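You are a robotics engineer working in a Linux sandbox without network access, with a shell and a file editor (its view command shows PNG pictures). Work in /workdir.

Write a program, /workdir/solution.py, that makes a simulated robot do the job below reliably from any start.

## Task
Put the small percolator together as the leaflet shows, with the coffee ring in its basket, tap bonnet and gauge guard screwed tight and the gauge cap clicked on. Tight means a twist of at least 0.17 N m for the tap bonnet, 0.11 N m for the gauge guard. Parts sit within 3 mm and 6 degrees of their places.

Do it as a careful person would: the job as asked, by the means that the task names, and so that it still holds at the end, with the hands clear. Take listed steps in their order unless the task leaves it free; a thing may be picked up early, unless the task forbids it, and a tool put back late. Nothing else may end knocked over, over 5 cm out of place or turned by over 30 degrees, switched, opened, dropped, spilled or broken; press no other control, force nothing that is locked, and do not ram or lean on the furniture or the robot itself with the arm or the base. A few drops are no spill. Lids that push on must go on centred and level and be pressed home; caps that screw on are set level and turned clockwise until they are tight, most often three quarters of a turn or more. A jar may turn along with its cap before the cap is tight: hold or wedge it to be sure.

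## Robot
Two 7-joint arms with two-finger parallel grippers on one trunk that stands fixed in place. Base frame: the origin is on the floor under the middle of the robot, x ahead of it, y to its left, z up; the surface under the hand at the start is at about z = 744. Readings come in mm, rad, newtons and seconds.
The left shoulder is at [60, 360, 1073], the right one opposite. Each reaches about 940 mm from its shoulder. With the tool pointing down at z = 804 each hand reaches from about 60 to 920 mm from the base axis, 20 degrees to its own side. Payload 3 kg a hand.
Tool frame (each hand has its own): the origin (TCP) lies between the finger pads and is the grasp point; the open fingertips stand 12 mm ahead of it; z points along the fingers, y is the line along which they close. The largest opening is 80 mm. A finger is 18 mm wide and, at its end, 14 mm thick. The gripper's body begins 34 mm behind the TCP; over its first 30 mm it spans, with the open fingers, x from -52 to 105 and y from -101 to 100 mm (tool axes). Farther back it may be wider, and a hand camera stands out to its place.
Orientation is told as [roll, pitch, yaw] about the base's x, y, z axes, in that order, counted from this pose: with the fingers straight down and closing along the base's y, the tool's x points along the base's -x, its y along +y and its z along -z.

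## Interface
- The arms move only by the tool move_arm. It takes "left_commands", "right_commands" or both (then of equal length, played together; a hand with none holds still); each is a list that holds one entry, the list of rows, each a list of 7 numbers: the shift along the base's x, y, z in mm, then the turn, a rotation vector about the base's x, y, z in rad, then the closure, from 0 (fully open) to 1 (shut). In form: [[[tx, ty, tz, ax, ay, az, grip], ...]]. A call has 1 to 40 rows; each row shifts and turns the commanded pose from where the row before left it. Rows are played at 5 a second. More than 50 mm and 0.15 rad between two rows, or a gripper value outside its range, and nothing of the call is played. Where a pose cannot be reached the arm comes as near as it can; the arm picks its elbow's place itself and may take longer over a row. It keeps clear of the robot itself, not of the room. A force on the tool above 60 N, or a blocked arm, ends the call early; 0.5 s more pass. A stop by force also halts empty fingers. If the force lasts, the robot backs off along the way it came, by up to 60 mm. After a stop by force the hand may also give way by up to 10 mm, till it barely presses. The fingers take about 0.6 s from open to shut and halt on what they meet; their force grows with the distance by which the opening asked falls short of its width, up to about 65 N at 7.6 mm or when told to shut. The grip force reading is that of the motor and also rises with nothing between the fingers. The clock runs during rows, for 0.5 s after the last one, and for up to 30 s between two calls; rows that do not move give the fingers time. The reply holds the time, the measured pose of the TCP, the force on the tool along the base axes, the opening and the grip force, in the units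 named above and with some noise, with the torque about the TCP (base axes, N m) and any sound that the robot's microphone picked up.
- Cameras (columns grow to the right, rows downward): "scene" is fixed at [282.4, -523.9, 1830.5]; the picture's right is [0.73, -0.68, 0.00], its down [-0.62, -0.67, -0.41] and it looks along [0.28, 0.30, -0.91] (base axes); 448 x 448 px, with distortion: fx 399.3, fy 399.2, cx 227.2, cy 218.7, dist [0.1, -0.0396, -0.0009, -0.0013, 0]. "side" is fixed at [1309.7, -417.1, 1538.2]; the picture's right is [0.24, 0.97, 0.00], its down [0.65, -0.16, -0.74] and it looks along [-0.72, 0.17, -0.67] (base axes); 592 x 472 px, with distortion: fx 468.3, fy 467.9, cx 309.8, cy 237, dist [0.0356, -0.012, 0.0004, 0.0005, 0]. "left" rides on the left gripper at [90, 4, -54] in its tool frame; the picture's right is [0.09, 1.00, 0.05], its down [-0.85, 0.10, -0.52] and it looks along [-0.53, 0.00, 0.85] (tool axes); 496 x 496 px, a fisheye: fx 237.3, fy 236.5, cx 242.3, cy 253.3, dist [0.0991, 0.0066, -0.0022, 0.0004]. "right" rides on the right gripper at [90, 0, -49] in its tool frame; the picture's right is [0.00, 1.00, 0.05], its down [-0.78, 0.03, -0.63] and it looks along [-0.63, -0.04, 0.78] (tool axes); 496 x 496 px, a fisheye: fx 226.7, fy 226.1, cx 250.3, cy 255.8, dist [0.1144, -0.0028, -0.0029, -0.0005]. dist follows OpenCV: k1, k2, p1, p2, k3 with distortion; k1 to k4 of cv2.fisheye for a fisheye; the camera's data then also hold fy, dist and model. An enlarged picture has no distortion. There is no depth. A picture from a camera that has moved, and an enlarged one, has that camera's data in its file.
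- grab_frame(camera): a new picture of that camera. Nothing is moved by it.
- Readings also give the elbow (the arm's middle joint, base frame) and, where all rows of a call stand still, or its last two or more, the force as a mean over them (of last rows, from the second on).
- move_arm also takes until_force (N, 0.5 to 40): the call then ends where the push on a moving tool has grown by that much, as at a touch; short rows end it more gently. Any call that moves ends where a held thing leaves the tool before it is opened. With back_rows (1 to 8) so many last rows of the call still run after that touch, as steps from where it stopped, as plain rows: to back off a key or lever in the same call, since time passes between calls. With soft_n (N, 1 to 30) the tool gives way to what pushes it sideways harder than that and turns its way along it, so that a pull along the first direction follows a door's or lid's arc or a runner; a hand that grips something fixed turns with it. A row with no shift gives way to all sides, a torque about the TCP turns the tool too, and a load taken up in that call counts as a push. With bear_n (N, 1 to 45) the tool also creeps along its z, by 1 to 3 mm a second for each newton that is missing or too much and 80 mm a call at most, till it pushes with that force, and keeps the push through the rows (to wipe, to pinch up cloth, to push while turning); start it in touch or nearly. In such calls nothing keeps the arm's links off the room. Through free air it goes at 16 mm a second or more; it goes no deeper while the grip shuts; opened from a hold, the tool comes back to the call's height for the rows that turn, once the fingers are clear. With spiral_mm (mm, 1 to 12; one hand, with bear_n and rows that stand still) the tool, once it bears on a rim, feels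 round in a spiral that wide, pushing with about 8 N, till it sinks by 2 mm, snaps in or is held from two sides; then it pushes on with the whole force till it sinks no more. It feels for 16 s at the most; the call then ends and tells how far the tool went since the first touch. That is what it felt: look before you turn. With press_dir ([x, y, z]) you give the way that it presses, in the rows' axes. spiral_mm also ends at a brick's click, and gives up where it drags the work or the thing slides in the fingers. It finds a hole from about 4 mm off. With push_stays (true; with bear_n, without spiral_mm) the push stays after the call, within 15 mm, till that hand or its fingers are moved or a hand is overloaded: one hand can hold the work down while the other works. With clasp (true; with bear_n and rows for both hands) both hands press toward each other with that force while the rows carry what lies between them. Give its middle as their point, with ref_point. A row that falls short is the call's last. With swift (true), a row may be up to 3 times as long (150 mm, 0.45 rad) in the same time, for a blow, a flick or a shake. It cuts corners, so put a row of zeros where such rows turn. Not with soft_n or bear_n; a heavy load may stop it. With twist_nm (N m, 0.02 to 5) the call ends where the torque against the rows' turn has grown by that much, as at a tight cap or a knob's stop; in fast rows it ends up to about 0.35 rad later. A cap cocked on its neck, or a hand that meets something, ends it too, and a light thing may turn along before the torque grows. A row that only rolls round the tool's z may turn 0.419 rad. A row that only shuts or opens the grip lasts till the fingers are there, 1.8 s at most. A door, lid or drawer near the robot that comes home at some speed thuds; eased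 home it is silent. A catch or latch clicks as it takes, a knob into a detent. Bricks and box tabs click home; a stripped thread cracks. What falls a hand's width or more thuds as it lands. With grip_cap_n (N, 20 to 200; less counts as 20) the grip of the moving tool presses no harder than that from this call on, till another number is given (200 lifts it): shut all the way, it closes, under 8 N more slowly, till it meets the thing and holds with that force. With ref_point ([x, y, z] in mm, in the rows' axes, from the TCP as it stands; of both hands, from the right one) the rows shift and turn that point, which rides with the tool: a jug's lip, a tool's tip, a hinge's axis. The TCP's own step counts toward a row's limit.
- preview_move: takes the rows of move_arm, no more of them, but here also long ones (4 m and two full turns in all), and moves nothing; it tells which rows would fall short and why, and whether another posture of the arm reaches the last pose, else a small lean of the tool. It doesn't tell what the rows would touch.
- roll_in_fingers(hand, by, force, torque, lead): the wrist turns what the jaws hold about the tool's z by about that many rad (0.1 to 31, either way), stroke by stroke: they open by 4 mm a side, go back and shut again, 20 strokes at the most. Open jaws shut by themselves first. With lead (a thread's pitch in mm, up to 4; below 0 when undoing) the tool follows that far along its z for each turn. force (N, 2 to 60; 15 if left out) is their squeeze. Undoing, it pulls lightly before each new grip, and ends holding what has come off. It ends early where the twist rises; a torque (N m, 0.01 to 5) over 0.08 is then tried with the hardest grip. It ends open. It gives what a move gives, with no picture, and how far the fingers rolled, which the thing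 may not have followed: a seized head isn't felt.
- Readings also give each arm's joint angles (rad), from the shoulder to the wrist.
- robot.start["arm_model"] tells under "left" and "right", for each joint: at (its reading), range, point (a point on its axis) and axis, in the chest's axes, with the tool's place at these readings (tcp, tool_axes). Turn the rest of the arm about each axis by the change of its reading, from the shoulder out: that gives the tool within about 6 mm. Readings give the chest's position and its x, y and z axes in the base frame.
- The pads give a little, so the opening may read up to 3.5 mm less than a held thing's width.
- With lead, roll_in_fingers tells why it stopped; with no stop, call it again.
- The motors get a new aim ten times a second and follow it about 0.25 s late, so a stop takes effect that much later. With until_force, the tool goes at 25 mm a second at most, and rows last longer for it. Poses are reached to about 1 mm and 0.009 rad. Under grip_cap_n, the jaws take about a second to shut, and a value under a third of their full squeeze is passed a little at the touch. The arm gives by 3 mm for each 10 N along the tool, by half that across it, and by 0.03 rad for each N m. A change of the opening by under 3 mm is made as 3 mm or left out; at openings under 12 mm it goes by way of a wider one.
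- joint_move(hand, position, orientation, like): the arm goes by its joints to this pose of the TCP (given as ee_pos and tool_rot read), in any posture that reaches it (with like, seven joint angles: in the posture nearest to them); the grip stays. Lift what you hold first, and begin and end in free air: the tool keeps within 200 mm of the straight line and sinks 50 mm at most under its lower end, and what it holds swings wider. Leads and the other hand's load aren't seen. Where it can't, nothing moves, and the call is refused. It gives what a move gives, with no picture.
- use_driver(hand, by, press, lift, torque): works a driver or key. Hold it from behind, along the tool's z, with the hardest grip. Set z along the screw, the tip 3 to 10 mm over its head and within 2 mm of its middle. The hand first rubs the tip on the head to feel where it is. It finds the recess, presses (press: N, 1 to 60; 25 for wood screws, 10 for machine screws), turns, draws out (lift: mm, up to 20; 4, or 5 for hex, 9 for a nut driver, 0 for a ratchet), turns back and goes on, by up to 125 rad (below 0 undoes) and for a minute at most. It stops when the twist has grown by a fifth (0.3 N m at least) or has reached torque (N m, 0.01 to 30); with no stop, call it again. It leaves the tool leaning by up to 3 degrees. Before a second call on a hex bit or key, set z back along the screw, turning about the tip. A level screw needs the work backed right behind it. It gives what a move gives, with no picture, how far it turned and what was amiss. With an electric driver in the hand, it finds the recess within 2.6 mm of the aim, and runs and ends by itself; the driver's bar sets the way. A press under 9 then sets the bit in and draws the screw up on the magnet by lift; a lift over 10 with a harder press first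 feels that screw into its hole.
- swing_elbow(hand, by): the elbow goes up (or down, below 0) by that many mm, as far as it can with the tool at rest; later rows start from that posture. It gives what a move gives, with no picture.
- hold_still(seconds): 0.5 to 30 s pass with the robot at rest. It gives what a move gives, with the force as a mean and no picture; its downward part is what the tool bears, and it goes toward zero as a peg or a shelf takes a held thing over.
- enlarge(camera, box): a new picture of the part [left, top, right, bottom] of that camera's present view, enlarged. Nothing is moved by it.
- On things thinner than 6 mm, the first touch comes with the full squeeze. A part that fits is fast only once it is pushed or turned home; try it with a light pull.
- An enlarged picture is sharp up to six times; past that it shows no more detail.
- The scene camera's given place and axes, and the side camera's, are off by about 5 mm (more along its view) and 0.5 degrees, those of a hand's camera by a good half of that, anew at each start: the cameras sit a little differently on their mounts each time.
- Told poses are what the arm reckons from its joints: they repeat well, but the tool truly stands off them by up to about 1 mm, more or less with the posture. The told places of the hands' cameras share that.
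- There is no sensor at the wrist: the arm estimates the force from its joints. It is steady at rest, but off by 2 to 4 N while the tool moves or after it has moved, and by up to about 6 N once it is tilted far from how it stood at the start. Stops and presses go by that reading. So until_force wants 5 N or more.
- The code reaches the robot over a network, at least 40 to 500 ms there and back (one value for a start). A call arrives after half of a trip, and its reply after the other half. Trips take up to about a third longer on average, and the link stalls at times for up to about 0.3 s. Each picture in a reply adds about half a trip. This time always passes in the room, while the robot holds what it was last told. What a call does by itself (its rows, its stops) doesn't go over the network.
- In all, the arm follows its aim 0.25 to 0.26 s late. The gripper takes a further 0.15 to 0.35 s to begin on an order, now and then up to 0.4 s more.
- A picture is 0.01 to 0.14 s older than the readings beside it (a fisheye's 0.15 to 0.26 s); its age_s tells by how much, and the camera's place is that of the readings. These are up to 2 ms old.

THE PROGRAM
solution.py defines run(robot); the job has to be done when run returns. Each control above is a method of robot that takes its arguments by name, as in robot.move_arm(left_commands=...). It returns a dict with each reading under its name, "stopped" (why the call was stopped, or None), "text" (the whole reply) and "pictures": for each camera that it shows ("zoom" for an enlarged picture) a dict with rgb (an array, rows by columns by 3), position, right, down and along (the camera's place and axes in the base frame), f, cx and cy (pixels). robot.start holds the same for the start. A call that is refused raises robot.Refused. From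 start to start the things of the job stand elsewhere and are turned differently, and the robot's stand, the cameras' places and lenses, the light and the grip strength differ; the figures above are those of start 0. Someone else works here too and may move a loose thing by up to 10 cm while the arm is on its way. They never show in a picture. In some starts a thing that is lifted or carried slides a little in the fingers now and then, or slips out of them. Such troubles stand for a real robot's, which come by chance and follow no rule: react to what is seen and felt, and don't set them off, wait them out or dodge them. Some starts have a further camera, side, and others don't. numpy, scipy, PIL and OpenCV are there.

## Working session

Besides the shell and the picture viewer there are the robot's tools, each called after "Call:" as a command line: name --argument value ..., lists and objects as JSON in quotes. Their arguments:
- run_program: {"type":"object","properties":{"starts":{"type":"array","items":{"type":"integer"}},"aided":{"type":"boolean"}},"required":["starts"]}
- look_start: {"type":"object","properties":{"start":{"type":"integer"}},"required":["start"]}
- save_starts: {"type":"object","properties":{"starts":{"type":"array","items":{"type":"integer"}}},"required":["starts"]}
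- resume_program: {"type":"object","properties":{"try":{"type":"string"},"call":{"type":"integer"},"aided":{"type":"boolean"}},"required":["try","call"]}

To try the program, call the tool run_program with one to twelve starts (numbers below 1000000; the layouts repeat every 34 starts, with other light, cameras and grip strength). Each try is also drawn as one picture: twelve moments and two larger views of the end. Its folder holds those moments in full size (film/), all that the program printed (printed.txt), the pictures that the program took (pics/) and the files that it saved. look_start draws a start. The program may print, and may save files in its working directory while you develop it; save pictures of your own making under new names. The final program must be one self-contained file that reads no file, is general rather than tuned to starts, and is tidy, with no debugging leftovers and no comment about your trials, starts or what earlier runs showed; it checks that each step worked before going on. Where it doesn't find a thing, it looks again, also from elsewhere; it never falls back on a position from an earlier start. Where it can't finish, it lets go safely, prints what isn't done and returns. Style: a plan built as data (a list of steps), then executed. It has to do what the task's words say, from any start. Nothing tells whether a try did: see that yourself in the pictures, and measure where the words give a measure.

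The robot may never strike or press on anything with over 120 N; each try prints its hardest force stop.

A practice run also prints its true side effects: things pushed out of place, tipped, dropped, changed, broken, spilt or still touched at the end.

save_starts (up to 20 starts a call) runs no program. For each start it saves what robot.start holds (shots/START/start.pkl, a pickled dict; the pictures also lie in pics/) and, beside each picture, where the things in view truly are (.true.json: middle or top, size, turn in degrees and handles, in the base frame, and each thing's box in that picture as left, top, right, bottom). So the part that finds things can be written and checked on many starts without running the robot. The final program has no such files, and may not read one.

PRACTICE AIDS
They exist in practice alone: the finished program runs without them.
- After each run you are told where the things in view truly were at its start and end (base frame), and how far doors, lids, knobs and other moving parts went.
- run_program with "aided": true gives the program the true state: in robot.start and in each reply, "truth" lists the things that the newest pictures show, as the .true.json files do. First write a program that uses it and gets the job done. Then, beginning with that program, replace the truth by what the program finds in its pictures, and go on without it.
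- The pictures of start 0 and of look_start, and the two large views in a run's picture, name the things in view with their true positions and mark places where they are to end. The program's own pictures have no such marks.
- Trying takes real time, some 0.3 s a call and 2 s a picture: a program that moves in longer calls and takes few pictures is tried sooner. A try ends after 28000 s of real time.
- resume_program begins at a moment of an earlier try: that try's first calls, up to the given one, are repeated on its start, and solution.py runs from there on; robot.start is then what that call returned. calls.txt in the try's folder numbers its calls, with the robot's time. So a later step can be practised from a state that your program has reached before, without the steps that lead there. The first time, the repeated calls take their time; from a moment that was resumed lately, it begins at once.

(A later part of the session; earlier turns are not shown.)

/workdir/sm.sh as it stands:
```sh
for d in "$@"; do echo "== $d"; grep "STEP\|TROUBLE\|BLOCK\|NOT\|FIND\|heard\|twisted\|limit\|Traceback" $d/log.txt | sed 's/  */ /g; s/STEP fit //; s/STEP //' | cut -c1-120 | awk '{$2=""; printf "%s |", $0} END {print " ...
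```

```bash
cd /workdir && cat dev/g_scene.py dev/h_planner.py
```

```text
# ---------------------------------------------------------------- what stands where

TABLE = 740.0  # the table's rough height, till it is measured
SHOVE = 120.0  # how far someone else may have moved a part


class Scene:
    """The poses of the things as last seen, the parts that sit in the pot, and where missing ones last were."""

    def __init__(self, table):
        self.table, self.poses, self.seated, self.last = table, {}, [], {}

    def loose(self):
        return {name: pose for name, pose in self.poses.items() if name in PARTS and name not in self.seated}

    def cloud(self, name):
        return self.poses[name].out(SHAPES[name].cloud)

    def forget(self, name):
        self.last[name] = self.poses.pop(name).p

    def things(self, *without):
        return [(SHAPES[name], pose) for name, pose in self.poses.items() if name not in without]

    def relief(self, *without):
        return Relief(self.table, [pose.out(shape.cloud) for shape, pose in self.things(*without)])

    def note(self, name, pose):
        """Parts that sit in the pot go with it."""
        for part in self.seated if name == POT else ():
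            self.poses[part] = pose @ self.poses[POT].inverse() @ self.poses[part]
        self.poses[name] = pose

    def seat(self, part, height):
        return self.poses[POT] @ Pose(part.seat + height * UP)

    def at_seat(self, part, pose):
        return norm(self.seat(part, 0).into(pose.p)[:2]) < 12 and pose.p[2] > self.table + 50

    def depth(self, part, pose=None):
        """The height of a part's foot in the pot, if it is at its seat."""
        pose = pose or self.poses[part.name]
        return pose.p[2] - self.poses[POT].p[2] if self.at_seat(part, pose) else np.inf

    def off_trays(self, points):
        """How far each point lies outside the nearest tray."""
        return np.min([np.full(len(points), np.inf)] + [np.abs(self.poses[name].into(points)[:, :2]).max(1) - 138
                                                        for name in TRAYS if name in self.poses], 0)

    def ground(self, middle, radius, step):
        """Points on the table and the trays' floors."""
        points = lattice(*[span(-radius, radius, step)] * 2, [0])
        points = points[norm(points) <= radius] + vec(*middle[:2], self.table)
        return points + np.multiply.outer(self.off_trays(points) < 0, TRAY_FLOOR * UP)

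    def free_spots(self, part):
        """The roomiest spots on the trays and between them, at some distance from each other."""
        ends = [self.poses[name].p for name in TRAYS]
        points = self.ground(np.mean(ends, 0), 650, 12)
        off, between = self.off_trays(points), cKDTree(along(*ends, 10)).query(points)[0] < 110
        points = points[(off < -part.shape.radius - 20) | (off > part.shape.radius + 15) & between]
        others = np.concatenate([pose.out(shape.cloud[::5]) for shape, pose in self.things(part.name)])
        others = others[others[:, 2] > self.table + TRAY_FLOOR + 3]
        tall = others[others[:, 2] > self.table + 35]
        room = np.minimum(cKDTree(others[:, :2]).query(points[:, :2])[0] - part.shape.radius,
                          cKDTree(tall[:, :2]).query(points[:, :2])[0] / 3)
        spots, least = [], 0.4 * room.max()
        while len(spots) < 8 and room.max() >= least:
            spots.append(points[room.argmax()])
            room[norm(points - spots[-1]) < 70] = -np.inf
        return np.array(spots)

    def fit(self, name, guess, views, reach, spin=False):
        """Fits a thing that rests on the table or a tray."""
        shape = SHAPES[name]
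        if guess.lean > 0.3:
            doubt, turns = (reach, reach, 1.5, 0.08, 0.08, 0.15), 1
        else:
            swing = 0.3 if shape.spins > 1 else reach / 150 * (len(shape.pieces) > 1)
            doubt, turns = (reach, reach, 0.8 * (name not in TRAYS), 0, 0, swing), shape.spins if spin else 1
        return best_of(Fitting(shape, guess @ upright(AXIS, 2 * pi * k / turns), views, doubt, self.things(name)).solve(reach)
                       for k in range(turns))

    def refine(self, name, views, reach, least=SEEN):
        """Notes a better pose for a known thing if these views show it; tells whether they do."""
        fit = self.fit(name, self.poses[name], views, reach, spin=True)
        D.fit("refine", name, fit, self.poses[name])  #D
        if fit.match > least:
            self.note(name, fit.pose)
        return fit.match > least

    def level(self, views, near):
        """Fits the pot near one of these poses, and by the empty pot the table's height; tells if its turn is sure."""
        empty = not self.seated
        body = best_of(Fitting(POT_BODY, pose, views, (8, 8, 8 * empty, 0, 0, 0)).solve(10) for pose in near)
        turns = [upright(AXIS, yaw) for yaw in span(0, 2 * pi, 0.04)]
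        turned = max((Fitting(POT_FITTINGS, guess, views, (2, 2, 2 * empty, 0, 0, 0.04)).solve(4)
                      for guess in scan(POT_FITTINGS, body.pose.p[None], turns, views, 2, 6)),
                     key=lambda fit: (fit.match - 0.12) * fit.count)
        fit = Fitting(SHAPES[POT], turned.pose, views, (3, 3, 3 * empty, 0, 0, 0.02)).solve(3)
        D.fit("level %.2f %d" % (turned.match, turned.count), POT, fit, fit.pose, None, TAP)  #D
        if fit.match > 0.15:
            self.table = fit.pose.p[2]
            self.note(POT, fit.pose)
            for name in {*TRAYS, "leaflet"} & set(self.poses):
                self.poses[name] = self.poses[name].shifted((self.table - self.poses[name].p[2]) * UP)
        return turned.match > FAINT and turned.count > 300

    def sketch(self, views):
        """Roughly finds the pot, the trays at its sides and the leaflet behind; tells whether all are known."""
        self.level(views, scan(POT_BODY, self.ground(vec(650, -100), 520, 8), [ORIGIN], views, 7, 3))
        for name, beside, way in ((TRAYS[0], POT, (-50, 300)), (TRAYS[1], POT, (-80, -300)), ("leaflet", TRAYS[0], (260, 0))):
            if beside in self.poses:
                guesses = self.guesses(name, views, self.poses[beside].p[:2] + way, 280, STANDING, 4)
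                fit = best_of((self.fit(name, guess, views, 13) for guess in guesses), 1)
                D.fit("sketch", name, fit, fit.pose)  #D
                if fit.likeness(1) > 0.22:
                    self.note(name, fit.pose)
        return {POT, *TRAYS, "leaflet"} <= set(self.poses)

    def turn_trays(self):
        """A tray's outline is the same four ways round; the part in its first holder tells which it is."""
        for tray, part in zip(TRAYS, ("pump stem", "gauge guard")):
            holder = SHAPES[tray].pieces[-2].at.p
            self.poses[tray] = min((self.poses[tray] @ upright(AXIS, k * pi / 2) for k in range(4)),
                                   key=lambda pose: norm(pose.out(holder) - self.poses[part].p))

    def guesses(self, name, views, middle, radius, rests, count):
        """Where in this circle the thing may be, by these views."""
        shape = SHAPES[name]
        step = 0.75 * np.sqrt(shape.size)
        places = self.ground(middle, radius, step)
        if shape.size > 100:
            places[:, 2] = self.table
        poses = []
        for lean, roll in np.radians(rests):
            axes = turn(vec(0, lean, 0)) @ turn(roll * UP)
            foot = -axes @ shape.middle * (1, 1, 0) - (shape.cloud @ axes[2]).min() * UP if lean else AXIS
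            yaws = np.arange(0, 2 * pi, 1.6 * step / shape.size) if lean else shape.yaws
            poses += [upright(AXIS, yaw) @ Pose(foot, axes) for yaw in yaws]
        if shape.size < 100:
            places = places[self.relief(name, *TRAYS).lack(places[:, None], 6, 0) < 0.5]
            places = places[views[0].shows(places + poses[0].out(shape.middle), self.things(name, *TRAYS))]
        return scan(shape, places, poses, views, 0.6 * step, count)


# ---------------------------------------------------------------- choosing hands and stances

@dataclass(frozen=True)
class Move:
    hand: "Hand"
    take: Stance
    put: Stance
    held: Pose    # the part in the tool's frame
    direct: bool  # to the part's seat, and not to a spot from which it is taken anew

    @cached_property
    def cost(self):
        detour = min(3, self.hand.offset(self.take) / 8) + norm(self.take.p - self.hand.aim.p) / 800
        return self.take.cost + self.put.cost + 0.15 * abs(self.take.yaw - self.put.yaw) + detour

    @property
    def end(self):
        return self.put.pose @ self.held


class Planner:
    def __init__(self, hands, scene):
        self.hands, self.scene, self.failed = hands, scene, []

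    def wary(self, stance, cost=0.0):
        """The stance with this cost added, and more for each time that a like one has failed."""
        alike = sum(norm((stance.p - other.p)[:2]) < 90 and norm(wrap(stance.angles - other.angles)) < 0.45 for other in self.failed)
        return replace(stance, cost=stance.cost + cost + 3 * alike)

    def room(self, part):
        """The relief without the part and what lies within it on its seat."""
        within = [name for name in self.scene.seated if PARTS[name].seat is part.seat
                  and (part.seat is not AXIS or name == part.onto) and not part.aside]
        return self.scene.relief(part.name, *within)

    def grips(self, hand, part, pose, relief, angles, rise, offset=0.0):
        """The stances in which the part lies between the pads, `offset` off their middle."""
        R, (yaw, _, tilt) = attitude(angles), angles.T
        height = part.bite + 8.5 * np.cos(tilt) + 8.85 * np.abs(np.sin(tilt))
        if fallen(pose):
            height[:] = min(part.bite + 8, part.shape.height - 3)
        p = pose.p + height[:, None] * pose.axis + part.aside * R[..., 1] - PAD * R[..., 2] + offset * level(yaw)
        fingers = finger_points(part.width, part.width + part.play)
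        return rate(hand.chain, relief, p, angles, fingers, rise, self.scene.table + CLEAR)

    def takes(self, hand, part, pose, relief, rolls):
        """The stances in which the part can be taken. A ring needs room to turn, a spring enough of it between the pads."""
        if fallen(pose):
            return map(self.wary, self.grips(hand, part, pose, relief, lattice(heading(pose.axis) + vec(0, pi), rolls, TILTS), 8))
        if part.flats:
            takes = self.grips(hand, part, pose, relief, lattice(YAWS, [0], TILTS[np.abs(TILTS) < 0.3]), 1)
            return [self.wary(take) for take in takes
                    if sum(other.tilt == take.tilt and abs(other.yaw - take.yaw) < 0.3 for other in takes) == 3]
        angles = lattice(FINE_YAWS if any(rolls) else YAWS, rolls, TILTS)
        if part.shape.size > 15:
            return map(self.wary, self.grips(hand, part, pose, relief, angles, 3))
        takes, axis = [], pose.out(along(AXIS, part.shape.height * UP, 0.1))
        for offset in (0, -4, 4):
            for take in self.grips(hand, part, pose, relief, angles, 9, offset):
                hold = part.shape.height * np.mean(np.abs(take.pose.into(axis) - PAD * UP).max(1) < 8.5)
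                takes += [self.wary(take, abs(offset) / 2 + np.interp(hold, (2.8, 4.5, 6.5, 8), (16, 4, 0.7, 0)))] * bool(hold > 2.8)
        return takes

    def puts(self, hand, part, held, relief, spare=0.0):
        """The stances in which the held part is on its seat, or so near over it that it can be let go."""
        roll, tilt = righting(held)
        if not -rad(80) < tilt < rad(55):
            return []
        angles = lattice(YAWS, [roll], [tilt])
        p = self.scene.seat(part, part.rest).p - apply(attitude(angles), held.p)
        top = p[:, 2] + (RIM if part.seat is AXIS else part.entry) + 25 - part.rest
        puts = rate(hand.chain, relief, p, angles, finger_points(part.width, part.width + RELEASE), part.drop * (1 - spare), top)
        return [self.wary(put, 7 * self.blind(hand, part, held, put, relief)) for put in puts]

    def blind(self, hand, part, held, put, relief):
        """Whether the pot hides a seat beside it from the hand's camera."""
        mouth, sight = self.scene.seat(part, part.entry).p, put.pose.R @ (hand.bracket.p - held.p)
        return part.seat is not AXIS and relief.lack(along(mouth + 0.4 * sight, mouth + sight, 6), 14, 0) > 0

    def leeway(self, hand):
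        """How far to either side the hand can turn the part that it holds on its seat."""
        turns = {round(wrap(put.yaw - hand.stance.yaw) / YAWS[1])
                 for put in self.puts(hand, hand.part, hand.held, self.room(hand.part))}
        return YAWS[1] * next((vec(low, low + 2) for low in (-1, 0, -2) if {low, low + 1, low + 2} <= turns), vec(-0.4, 0.4))

    def rests(self, hand, part, held, relief, spots):
        """The stances in which the held part stands on one of the spots, or else lies on it, or else touches it."""
        roll, tilt = righting(held)
        for lean in [0] + [sign * rad(lean) for lean, _ in part.shape.lying[:1] for sign in (1, -1)] + [-tilt]:
            angles = np.tile(lattice(YAWS, [roll], [wrap(tilt + lean)]), (len(spots), 1))
            R = attitude(angles)
            p = np.repeat(spots, len(YAWS), 0) - apply(R, held.out(part.shape.middle)) * (1, 1, 0)
            p -= (held.out(part.shape.cloud) @ R[0, 2]).min() * UP
            fingers = finger_points(part.width, part.width + part.play)
            stances = rate(hand.chain, relief, p, angles, fingers, 12 if lean == -tilt else 3, p[:, 2] + 80)
            if stances:
                return stances
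        return []

    def fits(self, hand, stance):
        """Whether the hand, with what it holds, can take this stance."""
        load = load_of(hand.part, hand.held)
        return bool(rate(hand.chain, self.scene.relief(), stance.p[None], stance.angles[None], load, 0, stance.p[2]))

    def options(self, part, pose, direct, rolls=(0.0,)):
        """Moves that take the part from this pose: the best for each way to end, best first."""
        relief, room, moves, tries = self.scene.relief(part.name), self.room(part), [], {}
        spots = None if direct else self.scene.free_spots(part)
        for hand in self.hands:
            groups = {}
            for take in self.takes(hand, part, pose, room if self.scene.at_seat(part, pose) else relief, rolls):
                held = take.pose.inverse() @ pose
                groups.setdefault((*np.rint(20 * held.axis), *np.rint(held.p / 3)), []).append((take, held))
            for group in groups.values():
                held = group[0][1]
                puts = self.puts(hand, part, held, room, 0.07) if direct else self.rests(hand, part, held, relief, spots)
                moves += [Move(hand, take, put, held, direct) for take, held in group[:5] for put in puts]
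        for move in sorted(moves, key=lambda move: move.cost):
            end = move.end
            kind = (*np.rint(end.out(part.shape.middle)[:2] / 50), *np.rint(1.2 * end.axis), direct and move.take.tilt)
            if tries.setdefault(kind, 0) < 6:
                over = move.put.shifted((self.scene.seat(part, part.entry + HOVER).p[2] - end.p[2] if direct else 30) * UP)
                way = route(move.hand.chain, relief, move.take.shifted(30 * UP), over, load_of(part, move.held))
                tries[kind] += 6 if way else 1
                yield from [move] if way else []

    def move(self, part):
        """The best move to the part's seat, or to a spot from which that is much easier."""
        pose = self.scene.poses[part.name]
        for rolls in ([0], [-7, 7], [-14, -10, 10, 14], [-22, -18, 18, 22]):
            rolls = np.radians(rolls)
            plans = [(move.cost, move) for move in islice(self.options(part, pose, True), int(rolls[0] == 0))]
            if not plans or plans[0][0] > 15:
                plans += [(move.cost + onward.cost + 4, move)
                          for move in islice(self.options(part, pose, False, rolls), 20 if fallen(pose) else 6)
                          for onward in islice(self.options(part, move.end, True), 1)]
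            if plans:
                return min(plans, key=lambda plan: plan[0])[1]
        return None

    def sweep(self, part):
        """The hand, its first stance and the angle for the longest stroke that screws the part on."""
        pose, room, step, sweeps = self.scene.seat(part, part.home), self.room(part), FINE_YAWS[1], []
        for hand in self.hands:
            for tilt in TILTS[np.abs(TILTS) < rad(31)]:
                run = []
                stances = self.grips(hand, part, pose, room, lattice(FINE_YAWS, [0], [tilt]), 0.5)
                for stance in sorted(stances, key=lambda stance: stance.yaw):
                    run = (run[-24:] if run and stance.yaw - run[-1].yaw < 1.5 * step else []) + [stance]
                    worth = len(run) - 1.5 * np.mean([one.cost for one in run]) - norm(hand.aim.p - stance.p) / 150
                    sweeps += [(worth, hand, stance, stance.yaw - run[0].yaw)] if len(run) > 3 else []
        if not sweeps:
            raise Trouble(f"no hand has room to turn the {part.name}")
        return max(sweeps, key=lambda sweep: sweep[0])[1:]

    def lookout(self, point, height, tried=()):
        """A hand and a stance at this height from which it sees the point, away from the eyes tried."""
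        relief, choices = self.scene.relief(), []
        grid = lattice(YAWS, [0], np.radians([0, -15]), np.radians([0, 15, 28, 40]))
        angles, slant = grid[:, :3], UP - np.tan(grid[:, 3:]) * level(grid[:, 0])
        for hand in (hand for hand in self.hands if not hand.part):
            bracket = attitude(angles) @ hand.bracket.p
            p = point + (self.scene.table + height + bracket[:, 2:] - point[2]) * slant - bracket
            for stance in rate(hand.chain, relief, p, angles, finger_points(0, WIDEST), 0, p[:, 2]):
                eye = stance.pose.out(hand.bracket.p)
                cost = (stance.cost + 2.5 * norm((eye - point)[:2]) / (eye - point)[2] + norm(stance.p - hand.aim.p) / 300
                        + 0.5 * abs(stance.yaw - hand.chain.unwrap(hand.aim.p, hand.stance.yaw))
                        + 6 * sum(max(0, 1 - norm((eye - other)[:2]) / 220) for other in tried))
                choices.append((cost, hand, stance))
        if not choices:
            raise Trouble("no hand can look there")
        return min(choices, key=lambda choice: choice[0])[1:]
```

```bash
cd /workdir && cat dev/f_arm.py dev/i_scout.py dev/z_debug.py
```

```text
# ---------------------------------------------------------------- the hands

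GRIP, LIGHT_GRIP, TOUCH = 25, 20, 6.5  # N
GIVE = 0.58  # the arm gives by so many mm for each N


class Arm:
    def __init__(self, robot, side):
        self.robot, self.side, self.reply = robot, side, robot.start
        self.chain, self.aim, self.settled = Chain(robot.start, side), self.pose, True
        self.closure, self.clicked = 1 - min(self.gap, WIDEST) / WIDEST, False

    def reading(self, name):
        return np.array(self.reply[f"{self.side}_{name}"], float)

    @property
    def pose(self):
        axes = Rotation.from_euler("xyz", self.reading("tool_rot")).as_matrix() @ TOOL_DOWN
        return Pose(self.reading("ee_pos"), axes)

    @property
    def stance(self):
        return stance_of(self.aim)

    @property
    def joints(self):
        return self.reading("joint angles")[None]

    @property
    def gap(self):
        return float(self.reading("finger_gap"))

    def offset(self, stance):
        """How far the hand is from being right over or under this stance, turns counted in."""
        return norm((stance.p - self.aim.p)[:2]) + 100 * norm((stance.pose.R - self.aim.R).ravel())

    def ask(self, control, **arguments):
        try:
            reply = getattr(self.robot, control)(**arguments)
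        except self.robot.Refused as refusal:
            raise Trouble(f"{control} was refused: {refusal}") from None
        self.clicked |= bool(re.search("heard:.*(snap|click)", reply["text"]))
        return reply

    def act(self, control, **arguments):
        self.reply, self.settled = self.ask(control, **arguments), False
        D.acted(self, control, arguments)  #D

    def play(self, poses, **options):
        """Goes through the poses, a row each; tells why it stopped early, or None."""
        for first in range(0, len(poses), 40):
            chunk = poses[first:first + 40]
            rows = [[*map(float, b.p - a.p), *map(float, rotvec(b.R @ a.R.T)), self.closure]
                    for a, b in zip([self.aim] + chunk, chunk)]
            self.act("move_arm", **{f"{self.side}_commands": [rows]}, **options)
            now, moved = self.pose, norm(chunk[-1].p - self.aim.p) > 5
            miss, free = norm(now.p - chunk[-1].p), moved and norm(self.reading("ft_force")) < TOUCH
            # Rows add up, so the aim is drawn to where the hand comes to rest in free air.
            self.aim = now if self.reply["stopped"] or miss > 15 else between(chunk[-1], now, free * np.clip(miss / 4, 0.35, 1))
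            if self.reply["stopped"]:
                return self.reply["stopped"]
        return None

    def go(self, goal, step=35, **options):
        return self.play(line(self.aim, goal, step), **options)

    def shift(self, shift, step=35, **options):
        return self.go(self.aim.shifted(shift), step, **options)

    def follow(self, stances):
        """Travels along a route, and raises the elbow whenever it has sunk aside."""
        poses = [self.aim]
        for stance in stances:
            poses += line(poses[-1], stance.pose, 42)
        poses = poses[1:]
        while poses:
            if len(poses) > 4 and abs(self.joints[0, 2]) > 0.3:
                self.act("swing_elbow", hand=self.side, by=150)
            q, count = self.joints, 0
            while count < len(poses) and (count < 4 or abs(q[0, 2]) < 0.55):
                q, _ = self.chain.solve(poses[count].p[None], poses[count].R[None], q, 3)
                count += 1
            stop = self.play(poses[:count])
            if stop or norm(self.pose.p - poses[count - 1].p) > 10:
                raise Trouble(f"the {self.side} arm was held up on its way ({stop})")
            poses = poses[count:]

    def bear(self, force):
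        """Presses straight down with this force."""
        self.play([self.aim] * 9, bear_n=min(force, 45), press_dir=[0, 0, -1], grip_cap_n=max(GRIP, 1.4 * force))
        if not self.reply["stopped"]:
            self.aim = self.aim.shifted((self.pose.p[2] - GIVE * self.reading("ft_force")[2] - self.aim.p[2]) * UP)
            if force > 45:
                self.shift(GIVE * (45 - force) * UP, 1)

    def open(self, gap):
        self.closure = 1 - min(gap, WIDEST) / WIDEST
        self.play([self.aim])

    def shut(self, force, then=()):
        self.closure = 1.0
        self.play([self.aim, *then], grip_cap_n=force)


class Hand(Arm):
    """An arm with its camera, and the part that it holds with that part's pose in the tool's frame."""

    def __init__(self, robot, side):
        super().__init__(robot, side)
        self.lens = View(robot.start["pictures"][side])
        self.bracket, self.mount = self.pose.inverse() @ self.lens.camera, ORIGIN
        self.part = self.held = self.first_view = None

    def shoot(self, control, name, **arguments):
        if not self.settled:
            time.sleep(0.25)  # a picture is that much older than its readings
            self.settled = True
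        view = View(self.ask(control, camera=self.side, **arguments)["pictures"][name], self.mount)
        view.tool = view.camera @ (self.bracket @ self.mount).inverse()
        view.covers = [(hand_shape(round(self.gap)), view.tool)]
        D.shot(self, view)  #D
        return view

    def frame(self):
        return self.shoot("grab_frame", self.side)

    def zoom(self, points, margin=8):
        """An enlarged view of these points and so many mm around them."""
        points = (self.pose @ self.bracket @ self.mount).into(points)
        pixels = self.lens.project(self.lens.camera.out(points))
        margin *= self.lens.focal[0] / norm(points.mean(0))
        middle = (pixels.min(0) + pixels.max(0)) / 2
        half = np.maximum(pixels.max(0) - middle + margin, 30)
        low, high = (middle - half).clip(10, self.lens.size - 70), (middle + half).clip(70, self.lens.size - 10)
        return self.shoot("enlarge", "zoom", box=[int(edge) for edge in (*low, *high)])

    def calibrate(self):
        if self.gap < WIDEST - 1:
            self.open(WIDEST)
        corners = vec(*[(x, y, z) for x in (-12, 14) for y, z in ((36, 16), (58, 16), (40, -34), (72, -34))])
        views = [self.zoom(self.pose.out(corners * (1, sign, 1)), 0) for sign in (1, -1)]
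        for view in views:
            view.covers = []
        mount, match = find_mount(views, views[0].tool, round(self.gap))
        D.log("mount", self.side, match, mount.p, np.degrees(rotvec(mount.R)))  #D
        if match > SEEN:
            self.mount = self.mount @ mount
        return match > SEEN

    def past_part(self, view):
        """The view with the held part blocking it."""
        view = copy(view)
        view.covers = view.covers + [(self.part.shape, view.tool @ self.held)]
        return view

    def refit(self, things, slide, view=None):
        """Finds anew how the held part lies in the fingers; it may have slid by so much along its axis."""
        part = self.part
        if not max(EMPTY, part.width - 7) < self.gap < part.width + 3:
            raise Trouble(f"the {part.name} is not between the fingers")
        view = view or self.zoom((self.pose @ self.held).out(part.shape.cloud))
        tool, pose, spin = view.tool, view.tool @ self.held, 0.1 * (part.shape.spins > 1)
        about = pose @ upright(pose.into(tool.p)[2] * UP, heading(tool.R[:, 1] @ pose.R) - pi / 2)
        shape = part.shape
        if part.soft:
            pose, shapes = Pose(pose.p, about.R), [shape.squeezed(share) for share in span(0.48, 0.88, 0.04)]
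            shape = max(shapes, key=lambda one: Fitting(one, pose, [view], (0.4, 0.6, 0.3, 0.01, 0.01, 0), things, about).solve(1).match)
        fit = Fitting(shape, pose, [view], (1.2, 0.6, slide, 0.012, 0.03, spin), things, about).solve(3)
        if fit.sight < 0.3:
            return
        if fit.match < SURE:
            slid = best_of(Fitting(shape, pose, [view], (5, 1.5, 6, 0.08, 0.25, 4 * spin), things, about).solve(reach)
                           for reach in (6, 0.5 * shape.size))
            fit = slid if slid.match > fit.match + 0.04 else fit
        D.fit("held", part.name, fit, pose, tool)  #D
        if fit.match < FAINT:
            raise Trouble(f"the {part.name} is not seen in the fingers")
        self.held = tool.inverse() @ fit.pose


# ---------------------------------------------------------------- getting about and looking

class Scout:
    """Moves the hands about and keeps the scene up to date."""

    def __init__(self, robot):
        self.robot, self.scene = robot, Scene(TABLE)
        self.hands = [Hand(robot, side) for side in ("left", "right")]
        self.planner = Planner(self.hands, self.scene)

    def berth(self, hand):
        """Where a hand waits out of the way."""
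        bearing = 0.85 * np.sign(hand.chain.shoulder[1])
        return Stance(vec(*(hand.chain.shoulder + 400 * level(bearing))[:2], self.scene.table + HIGH), bearing)

    def way(self, hand, start, goal):
        load = load_of(hand.part, hand.held) if hand.part else finger_points(hand.gap, hand.gap)
        return route(hand.chain, self.scene.relief(), start, goal, load)

    def travel(self, hand, goal):
        way = [goal] if hand.offset(goal) < 10 else self.way(hand, hand.stance, goal)
        if not way:
            via = replace(self.berth(hand), yaw=0.0).shifted(vec(150, -hand.chain.shoulder[1], 0))
            legs = self.way(hand, hand.stance, via), self.way(hand, via, goal)
            if not all(legs):
                raise Trouble(f"the {hand.side} hand has no free way")
            way = legs[0] + legs[1]
        other = self.hands[hand is self.hands[0]]
        if min((stance.p[1] - other.aim.p[1]) * np.sign(hand.chain.shoulder[1]) for stance in way) < 430:
            self.park(other)
        D.log("  travel", hand.side, goal.p, np.degrees(goal.angles).round())  #D
        hand.follow(way)

    def park(self, hand):
        if hand.offset(self.berth(hand)) > 30:
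            way = self.way(hand, hand.stance, self.berth(hand))
            if not way:
                raise Trouble(f"the {hand.side} hand has no free way")
            hand.follow(way)

    def visit(self, point, height, tried):
        """Takes a hand to where it sees the point from a new side."""
        hand, stance = self.planner.lookout(vec(*point[:2], self.scene.table), height, tried)
        self.travel(hand, stance)
        tried.append(hand.pose.out(hand.bracket.p))
        return hand

    def survey(self):
        """Finds the pot, the trays, the leaflet and all parts."""
        scene, tried = self.scene, []
        for hand in self.hands:
            calibrated = hand.calibrate()
            if hand.aim.p[2] < TABLE + HIGH or not calibrated:
                hand.shift(max(TABLE + HIGH - hand.aim.p[2], 30) * UP)
            calibrated or hand.calibrate()
        views = [hand.frame() for hand in self.hands]
        views += [View(picture) for name, picture in self.robot.start["pictures"].items() if name in ("scene", "side")]
        for point in ((600, 200), (600, -400), (750, -100), None):
            if scene.sketch(views):
                break
            if not point:
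                raise Trouble("the pot, the trays and the leaflet were not all found")
            views.append(self.visit(point, HIGH, tried).frame())
        D.scene(scene)  #D
        pot = [hand.zoom(scene.cloud(POT), 20) for hand in self.hands]
        scene.level(pot, [scene.poses[POT]])
        for index, tray in enumerate(TRAYS):
            hand = self.visit(scene.poses[tray].p, HIGH, [])
            pot.append(hand.zoom(scene.cloud(POT)))
            sure = scene.level(pot, [scene.poses[POT]])
            frame = hand.frame()
            for name in (tray, "leaflet"):
                scene.refine(name, [frame], 10)
            self.search(hand, [name for name in PARTS if PARTS[name].tray == index], scene.poses[tray].p, 300, frame)
            tried.append(frame.eye)
        if not sure:
            self.find_pot(pot, 20)
        for name in PARTS:
            if name not in scene.poses and not self.find(name, scene.poses[TRAYS[PARTS[name].tray]].p, 300, tried):
                raise Trouble(f"the {name} was not found")
        scene.turn_trays()
        D.scene(scene)  #D

    def find_pot(self, views, radius):
        """Seeks the pot within this radius from one side after another, till its place and its turn are sure."""
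        scene, last, tried = self.scene, self.scene.poses[POT], [view.eye for view in views]
        for _ in range(4):
            views = views[-1:] + [self.visit(last.p, HIGH + 30, tried).zoom(last.out(SHAPES[POT].cloud), radius)]
            places = last.p + lattice(*[span(-radius, radius, 8)] * 2, [0])
            if scene.level(views, scan(POT_BODY, places, [ORIGIN], views, 7, 2)) and len(views) > 1:
                return
        raise DeadEnd("the pot with its tap and gauge was not found")

    def examine(self, hand, name, pose, reach=4):
        view = hand.zoom(pose.out(SHAPES[name].cloud), reach + 6)
        fit = self.scene.fit(name, pose, [view], reach, spin=True)
        D.fit("examine", name, fit, pose)  #D
        return fit

    def spot(self, hand, name, areas):
        """Seeks a part in these (view, middle, radius), and notes it if an enlarged view bears it out."""
        scene, best, pose = self.scene, SEEN, None
        unlikely = 0.0 if PARTS[name].tippy or name in scene.last else 0.12
        for rests, handicap in ((STANDING, 0.0), (SHAPES[name].lying, unlikely)):
            if rests and best < SURE:
                fits = [scene.fit(name, guess, [view], 5) for view, middle, radius in areas
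                        for guess in scene.guesses(name, [view], middle, radius, rests, 5 if len(areas) == 1 else 2)]
                for fit in sorted(fits, key=lambda fit: -fit.likeness(0.75))[:3]:
                    if fit.likeness(0.75) > 0.15 and fit.sight > 0.4 and best < SURE:
                        fit = self.examine(hand, name, fit.pose)
                        if fit.likeness(0.35) - handicap > best and fit.sight > 0.4:
                            best, pose = fit.likeness(0.35) - handicap, fit.pose
        if pose:
            scene.note(name, pose)

    def search(self, hand, names, middle, radius, frame=None):
        """Seeks these parts in a circle from where the hand is: first all of it at once, then piece by piece."""
        middle, names = vec(*middle[:2], self.scene.table), sorted(names, key=lambda name: -SHAPES[name].size)
        pieces = [(middle + 0.7 * radius * way, 0.5 * radius) for way in [AXIS, *level(np.arange(6) * pi / 3)]]
        for circles in [[(middle, radius)]] + [pieces] * (radius > 200):
            names = [name for name in names if name not in self.scene.poses]
            areas = [(frame or hand.frame() if size > 200 else hand.zoom(at + circle(size, 20), 20), at, size)
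                     for at, size in circles if names]
            for name in names:
                self.spot(hand, name, areas)

    def find(self, name, near, radius, tried=()):
        """Seeks a part from one place after another, first around the given point."""
        tried, scene = list(tried), self.scene
        around = sorted((scene.poses[thing].p for thing in (POT, *TRAYS)), key=lambda point: norm(point - near))
        D.log("FIND", name, near, radius)  #D
        for middle, size, height in ([(near, radius, CLEAR + 50), (near, 300, HIGH), (near, radius, CLEAR + 50)]
                                     + [(point, 350, HIGH) for point in around]):
            missing = [other for other in PARTS if other not in scene.poses]
            self.search(self.visit(middle, height, tried), missing, middle, size)
            if name in scene.poses:
                return True
        return False

    def review(self, hand, point, sought):
        """Checks what stands around a point and seeks, once, what is gone; tells whether all was in its place."""
        frame, scene = hand.frame(), self.scene
        before = {name: pose for name, pose in scene.loose().items() if name not in sought}
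        for tray in TRAYS:
            if norm((scene.poses[tray].p - point)[:2]) < 260:
                scene.refine(tray, [frame], 3)
        for name, pose in before.items():
            fit = scene.fit(name, pose, [frame], 3) if norm((pose.p - point)[:2]) < 260 else best_of([])
            if fit.sight > 0.6 and (fit.likeness(0.75) < SEEN or norm(fit.pose.p - pose.p) > 4):
                D.fit("suspect", name, fit, pose)  #D
                fit = self.examine(hand, name, pose)
                if fit.match > SEEN:
                    scene.note(name, fit.pose)
                elif fit.match < FAINT and fit.sight > 0.5:
                    scene.forget(name)
                    sought.add(name)
        for name, pose in before.items():
            self.search(hand, [name], pose.p, SHOVE)
        for name, pose in before.items():
            name in scene.poses or self.find(name, pose.p, SHOVE, [frame.eye])
        return (norm(hand.pose.p - frame.tool.p) < 2
                and all(name in scene.poses and norm(scene.poses[name].p - pose.p) < 6 for name, pose in before.items()))




import pickle, traceback
np.set_printoptions(suppress=True)
TRUE = {"pump stem": "pump stem", "stem spring": "stem spring", "basket": "coffee basket", "coffee ring": "coffee filter ring",
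        "spreader plate": "spreader plate", "lid": "percolator lid", "seat cup": "tap seat cup", "tap spring": "tap spring",
        "bonnet": "tap bonnet", "gauge guard": "gauge guard", "sight tube": "sight tube", "gauge cap": "gauge cap"}
def world_of(T):
    W = {}
    for n, m in TRUE.items():
        if m in T:
            t = T[m]
            R = turn(rad(t["yaw"]) * UP) @ turn(vec(0, rad(t["tilt"]) * (t["tilt"] > 25), 0))
            W[n] = Pose(vec(*t["centre"]) - R[:, 2] * t["size"][2] / 2, R)
    if "small percolator" in T:
        t = T["small percolator"]; a = rad(t["yaw"])
        W["percolator"] = upright((t["centre"][0] - 28.5 * sin(a), t["centre"][1] + 28.5 * cos(a), t["foot_top_z"][0]), a - pi / 2)
    for n in TRAYS:
        if n in T: W[n] = upright((*T[n]["centre"][:2], T[n]["foot_top_z"][0]), rad(T[n]["yaw"] + 90))
    return W
def flat(p): return None if p is None else (p.p, p.R)
class Debug:
    def __init__(s): s.lines, s.T, s.time, s.calls, s.views, s.fits, s.last, s.raw = [], {}, 0.0, 0, {}, [], None, {}
    def wrap(s, robot):
        s.states = {}
        class Proxy:
            start, Refused = robot.start, robot.Refused
            def __getattr__(_, name):
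                def call(**k):
                    r = getattr(robot, name)(**k); s.calls += 1; s.last = r
                    s.time = r.get("time", s.time)
                    if r.get("pictures"): s.T.update({t["name"]: t for t in r.get("truth") or []})
                    return r
                return call
        s.T.update({t["name"]: t for t in robot.start.get("truth") or []})
        return Proxy()
    def log(s, *a):
        line = "%4d %4.0f " % (s.calls, s.time) + " ".join(str(np.round(x, 2)) if isinstance(x, (np.ndarray, float)) else str(x) for x in a)
        with open("log.txt", "a") as f: f.write(" ".join(line.split("\n")) + "\n")
    def dump(s, job, step):
        st = {k: v for k, v in job.robot.start.items() if k in ("arm_model", "chest axes", "chest position")}
        st["pictures"] = {h.side: {k: v for k, v in job.robot.start["pictures"][h.side].items() if k != "rgb"} for h in job.hands}
        sc = job.scene
        s.states[step[:2]] = (s.calls, st, sc.table, {k: flat(v) for k, v in sc.poses.items()}, list(sc.seated),
                              [(flat(h.bracket), flat(h.mount), flat(h.aim), h.closure, {k: v for k, v in h.reply.items() if k.startswith(h.side) or k == "stopped"}) for h in job.hands])
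    def acted(s, arm, control, k):
        r = arm.reply; heard = [l for l in r["text"].split("\n") if l.startswith("heard")]
        if r["stopped"] or heard: s.log("   >", control, str(r["stopped"])[:300], *heard)
    def shot(s, hand, view):
        pic = list(s.last["pictures"].values())[0]; view.id = s.calls
        s.views[view.id] = ({k: v for k, v in pic.items() if k != "rgb"}, flat(hand.mount), round(hand.gap), flat(view.tool), s.last.get("truth"), len(s.views) + 1)
    def fit(s, tag, name, fit, guess, tool=None, at=None):
        W = world_of(s.T); at = SHAPES[name].height / 2 * UP if at is None else at
        R = np.eye(3) if tool is None else turn(stance_of(tool).yaw * UP)
        err = "err %s" % np.round((fit.pose.out(at) - W[name].out(at)) @ R, 1) if name in W else ""
        s.log("   ", tag, name, "m %.2f s %.2f" % (fit.match, fit.sight), "d", np.round((fit.pose.out(at) - guess.out(at)) @ R, 1), "lean %.1f" % np.degrees(fit.pose.lean), err, "#%d" % len(s.fits))
        s.fits.append((tag, name, s.raw.get(id(fit), (None, None))[1], flat(fit.pose), fit.match)); s.raw.clear()
    def truly(s, part):
        W = world_of(s.T)
        if part.name in W and POT in W:
            t = s.T[TRUE[part.name]]; s.log("   TRUE", W[POT].into(W[part.name].p) - part.seat, "tilt", t["tilt"], "yaw", t["yaw"], "pot", W[POT].p, s.T["small percolator"]["yaw"])
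    def scene(s, scene):
        W = world_of(s.T); s.log("SCENE table", scene.table, *["%s %s" % (n, np.round(p.p - W[n].p, 1) if n in W else np.round(p.p)) for n, p in scene.poses.items()])
D = Debug()
NAMES = {id(v): k for k, v in SHAPES.items()}
_solve = Fitting.solve
def solve(self, reach):
    fit = _solve(self, reach)
    D.raw[id(fit)] = fit, (flat(self.about @ self.within), [(getattr(v, "id", None), [(NAMES[id(a)], flat(b)) for a, b in v.covers[1:]]) for v in self.views], self.doubt,
                      [(NAMES[id(a)], flat(b)) for a, b in self.things], flat(self.about), reach)
    return fit
Fitting.solve = solve
_run = run
def run(robot):
    try: _run(robot)
    except Exception: print(traceback.format_exc()[-900:]); D.log(traceback.format_exc())
    D.log("END"); pickle.dump((D.views, D.fits), open("debug.pkl", "wb")); pickle.dump(D.states, open("states.pkl", "wb"))
```

```bash
cd /workdir && sh sm.sh runs/032_start*; grep -h "FACING\|probe" runs/032_start49/log.txt runs/032_start43/log.txt runs/032_start93/log.txt; echo; grep -h "FACING" runs/032_start39/log.txt
```

```text
== runs/032_start39
0  survey |60  FIND pump stem [625.27 151.97 730.49] 300 |66  pump stem |89  stem spring |114  basket |127  TROUBLE the left arm was held up on its way (stopped in row 5 (left hand): the held thing left the tool; the co |128  FIND basket [683.6 113.5 943.8] 180.0 |155  coffee ring |181  TROUBLE the right arm was held up on its way (stopped in row 4 (right hand): the held thing left the tool; the |197  FIND coffee ring [662.81 181.29 733.38] 120.0 |277  TROUBLE the right arm was held up on its way (stopped in row 4 (right hand): the held thing left the tool; the |292  FIND coffee ring [665.32 181.07 733. ] 120.0 |375  TROUBLE the right arm was held up on its way (stopped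 in row 4 (right hand): the held thing left the tool; the |394  FIND coffee ring [664.09 182.44 733.29] 120.0 |479  TROUBLE the right arm was held up on its way (stopped in row 4 (right hand): the held thing left the tool; the |495  FIND coffee ring [664.35 180.21 733.5 ] 120.0 |565  TROUBLE the right arm was held up on its way (stopped in row 3 (right hand): the held thing left the tool; the |582  FIND coffee ring [666.9 182.57 732.48] 120.0 |671  TROUBLE the coffee ring is not between the fingers |699  TROUBLE the right arm was held up on its way (stopped in row 4 (right hand): the held thing left the tool; the |715  FIND coffee ring [665.03 182.7 733.27] 120.0 |802  TROUBLE the right arm was held up on its way (stopped in row 4 (right hand): the held thing left the tool; the |816  FIND coffee ring [662.83 180.7 732.75] 120.0 |907  TROUBLE the right arm was held up on its way (stopped in row 3 (right hand): the held thing left the tool; the |922  FIND coffee ring [664.9 182.99 732.23] 120.0 |1012  TROUBLE the right arm was held up on its way (stopped in row 3 (right hand): the held thing left the tool; the |
== runs/032_start43
0  survey |46  FIND bonnet [651.51 -48.98 734.99] 300 |51  pump stem |74  stem spring |98  basket |124  coffee ring |164  spreader plate |188  lid |216  seat cup |241  twisted [-15. 15.] to 73.63 F [-2.1 -1.1 5.1] gap 4.0 |245  tap spring |271  bonnet |319  screw bonnet 0.17 |417  gauge guard |439  screw gauge guard 0.11 |587  TROUBLE the hand met something over the gauge guard |592  TROUBLE the hand met something over the gauge guard |
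== runs/032_start49
0  survey |44  pump stem |67  stem spring |94  basket |117  coffee ring |152  spreader plate |179  lid |208  seat cup |235  twisted [-15. 15.] to 73.17 F [-2.4 1.4 6.6] gap 4.1 |239  tap spring |266  bonnet |290  screw bonnet 0.17 |370  gauge guard |397  screw gauge guard 0.11 |491  sight tube |513  gauge cap |535  > move_arm None heard: snap |
== runs/032_start93
0  survey |38  pump stem |63  stem spring |107  basket |136  coffee ring |174  spreader plate |197  lid |224  seat cup |257  twisted [-15. 15.] to 73.11 F [1.2 0.7 5.9] gap 4.8 |261  tap spring |283  bonnet |305  screw bonnet 0.17 |393  gauge guard |414  screw gauge guard 0.11 |490  sight tube |511  gauge cap |535  > move_arm None heard: snap |
 130  193   probe 48.81 [  2.83 -27.3   23.21] 148.0
 132  197   probe 56.23 [  2.48 -27.49  23.66] 148.0
 134  200   probe 63.73 [  1.88 -27.98  23.89] 148.0
 136  204   probe 71.23 [  1.73 -27.62  24.11] 148.0
 137  206   FACING -6.44 0.35
 142  211   probe -26.22 [  3.36 -26.81  23.66] -29.0
 144  214   probe -18.81 [  3.49 -27.17  23.6 ] -29.0
 146  218   probe -11.31 [  3.4  -26.81  23.79] -29.0
 148  221   probe -3.81 [  3.23 -26.93  24.15] -29.0
 149  223   FACING -10.2 0.12
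 149  226   probe -11.11 [  0.41 -27.63  22.04] 47.0
 151  229   probe -3.67 [ -0.33 -27.1   22.12] 47.0
 153  232   probe 3.83 [ -0.26 -26.77  22.08] 47.0
 155  236   probe 11.33 [ -0.28 -27.49  22.27] 47.0
 156  237   FACING 0.27 0.48

 178  210   FACING 2.09 0.11
 274  307   FACING -1.27 0.6
 372  405   FACING 0.12 0.75
 476  511   FACING -4.99 0.19
 562  600   FACING -3.54 0.33
 668  714   FACING -7.38 0.56
 696  751   FACING 1.38 0.63
 799  856   FACING 0.32 0.64
 904  966   FACING 5.21 0.17
1009 1076   FACING 14.56 0.23
```

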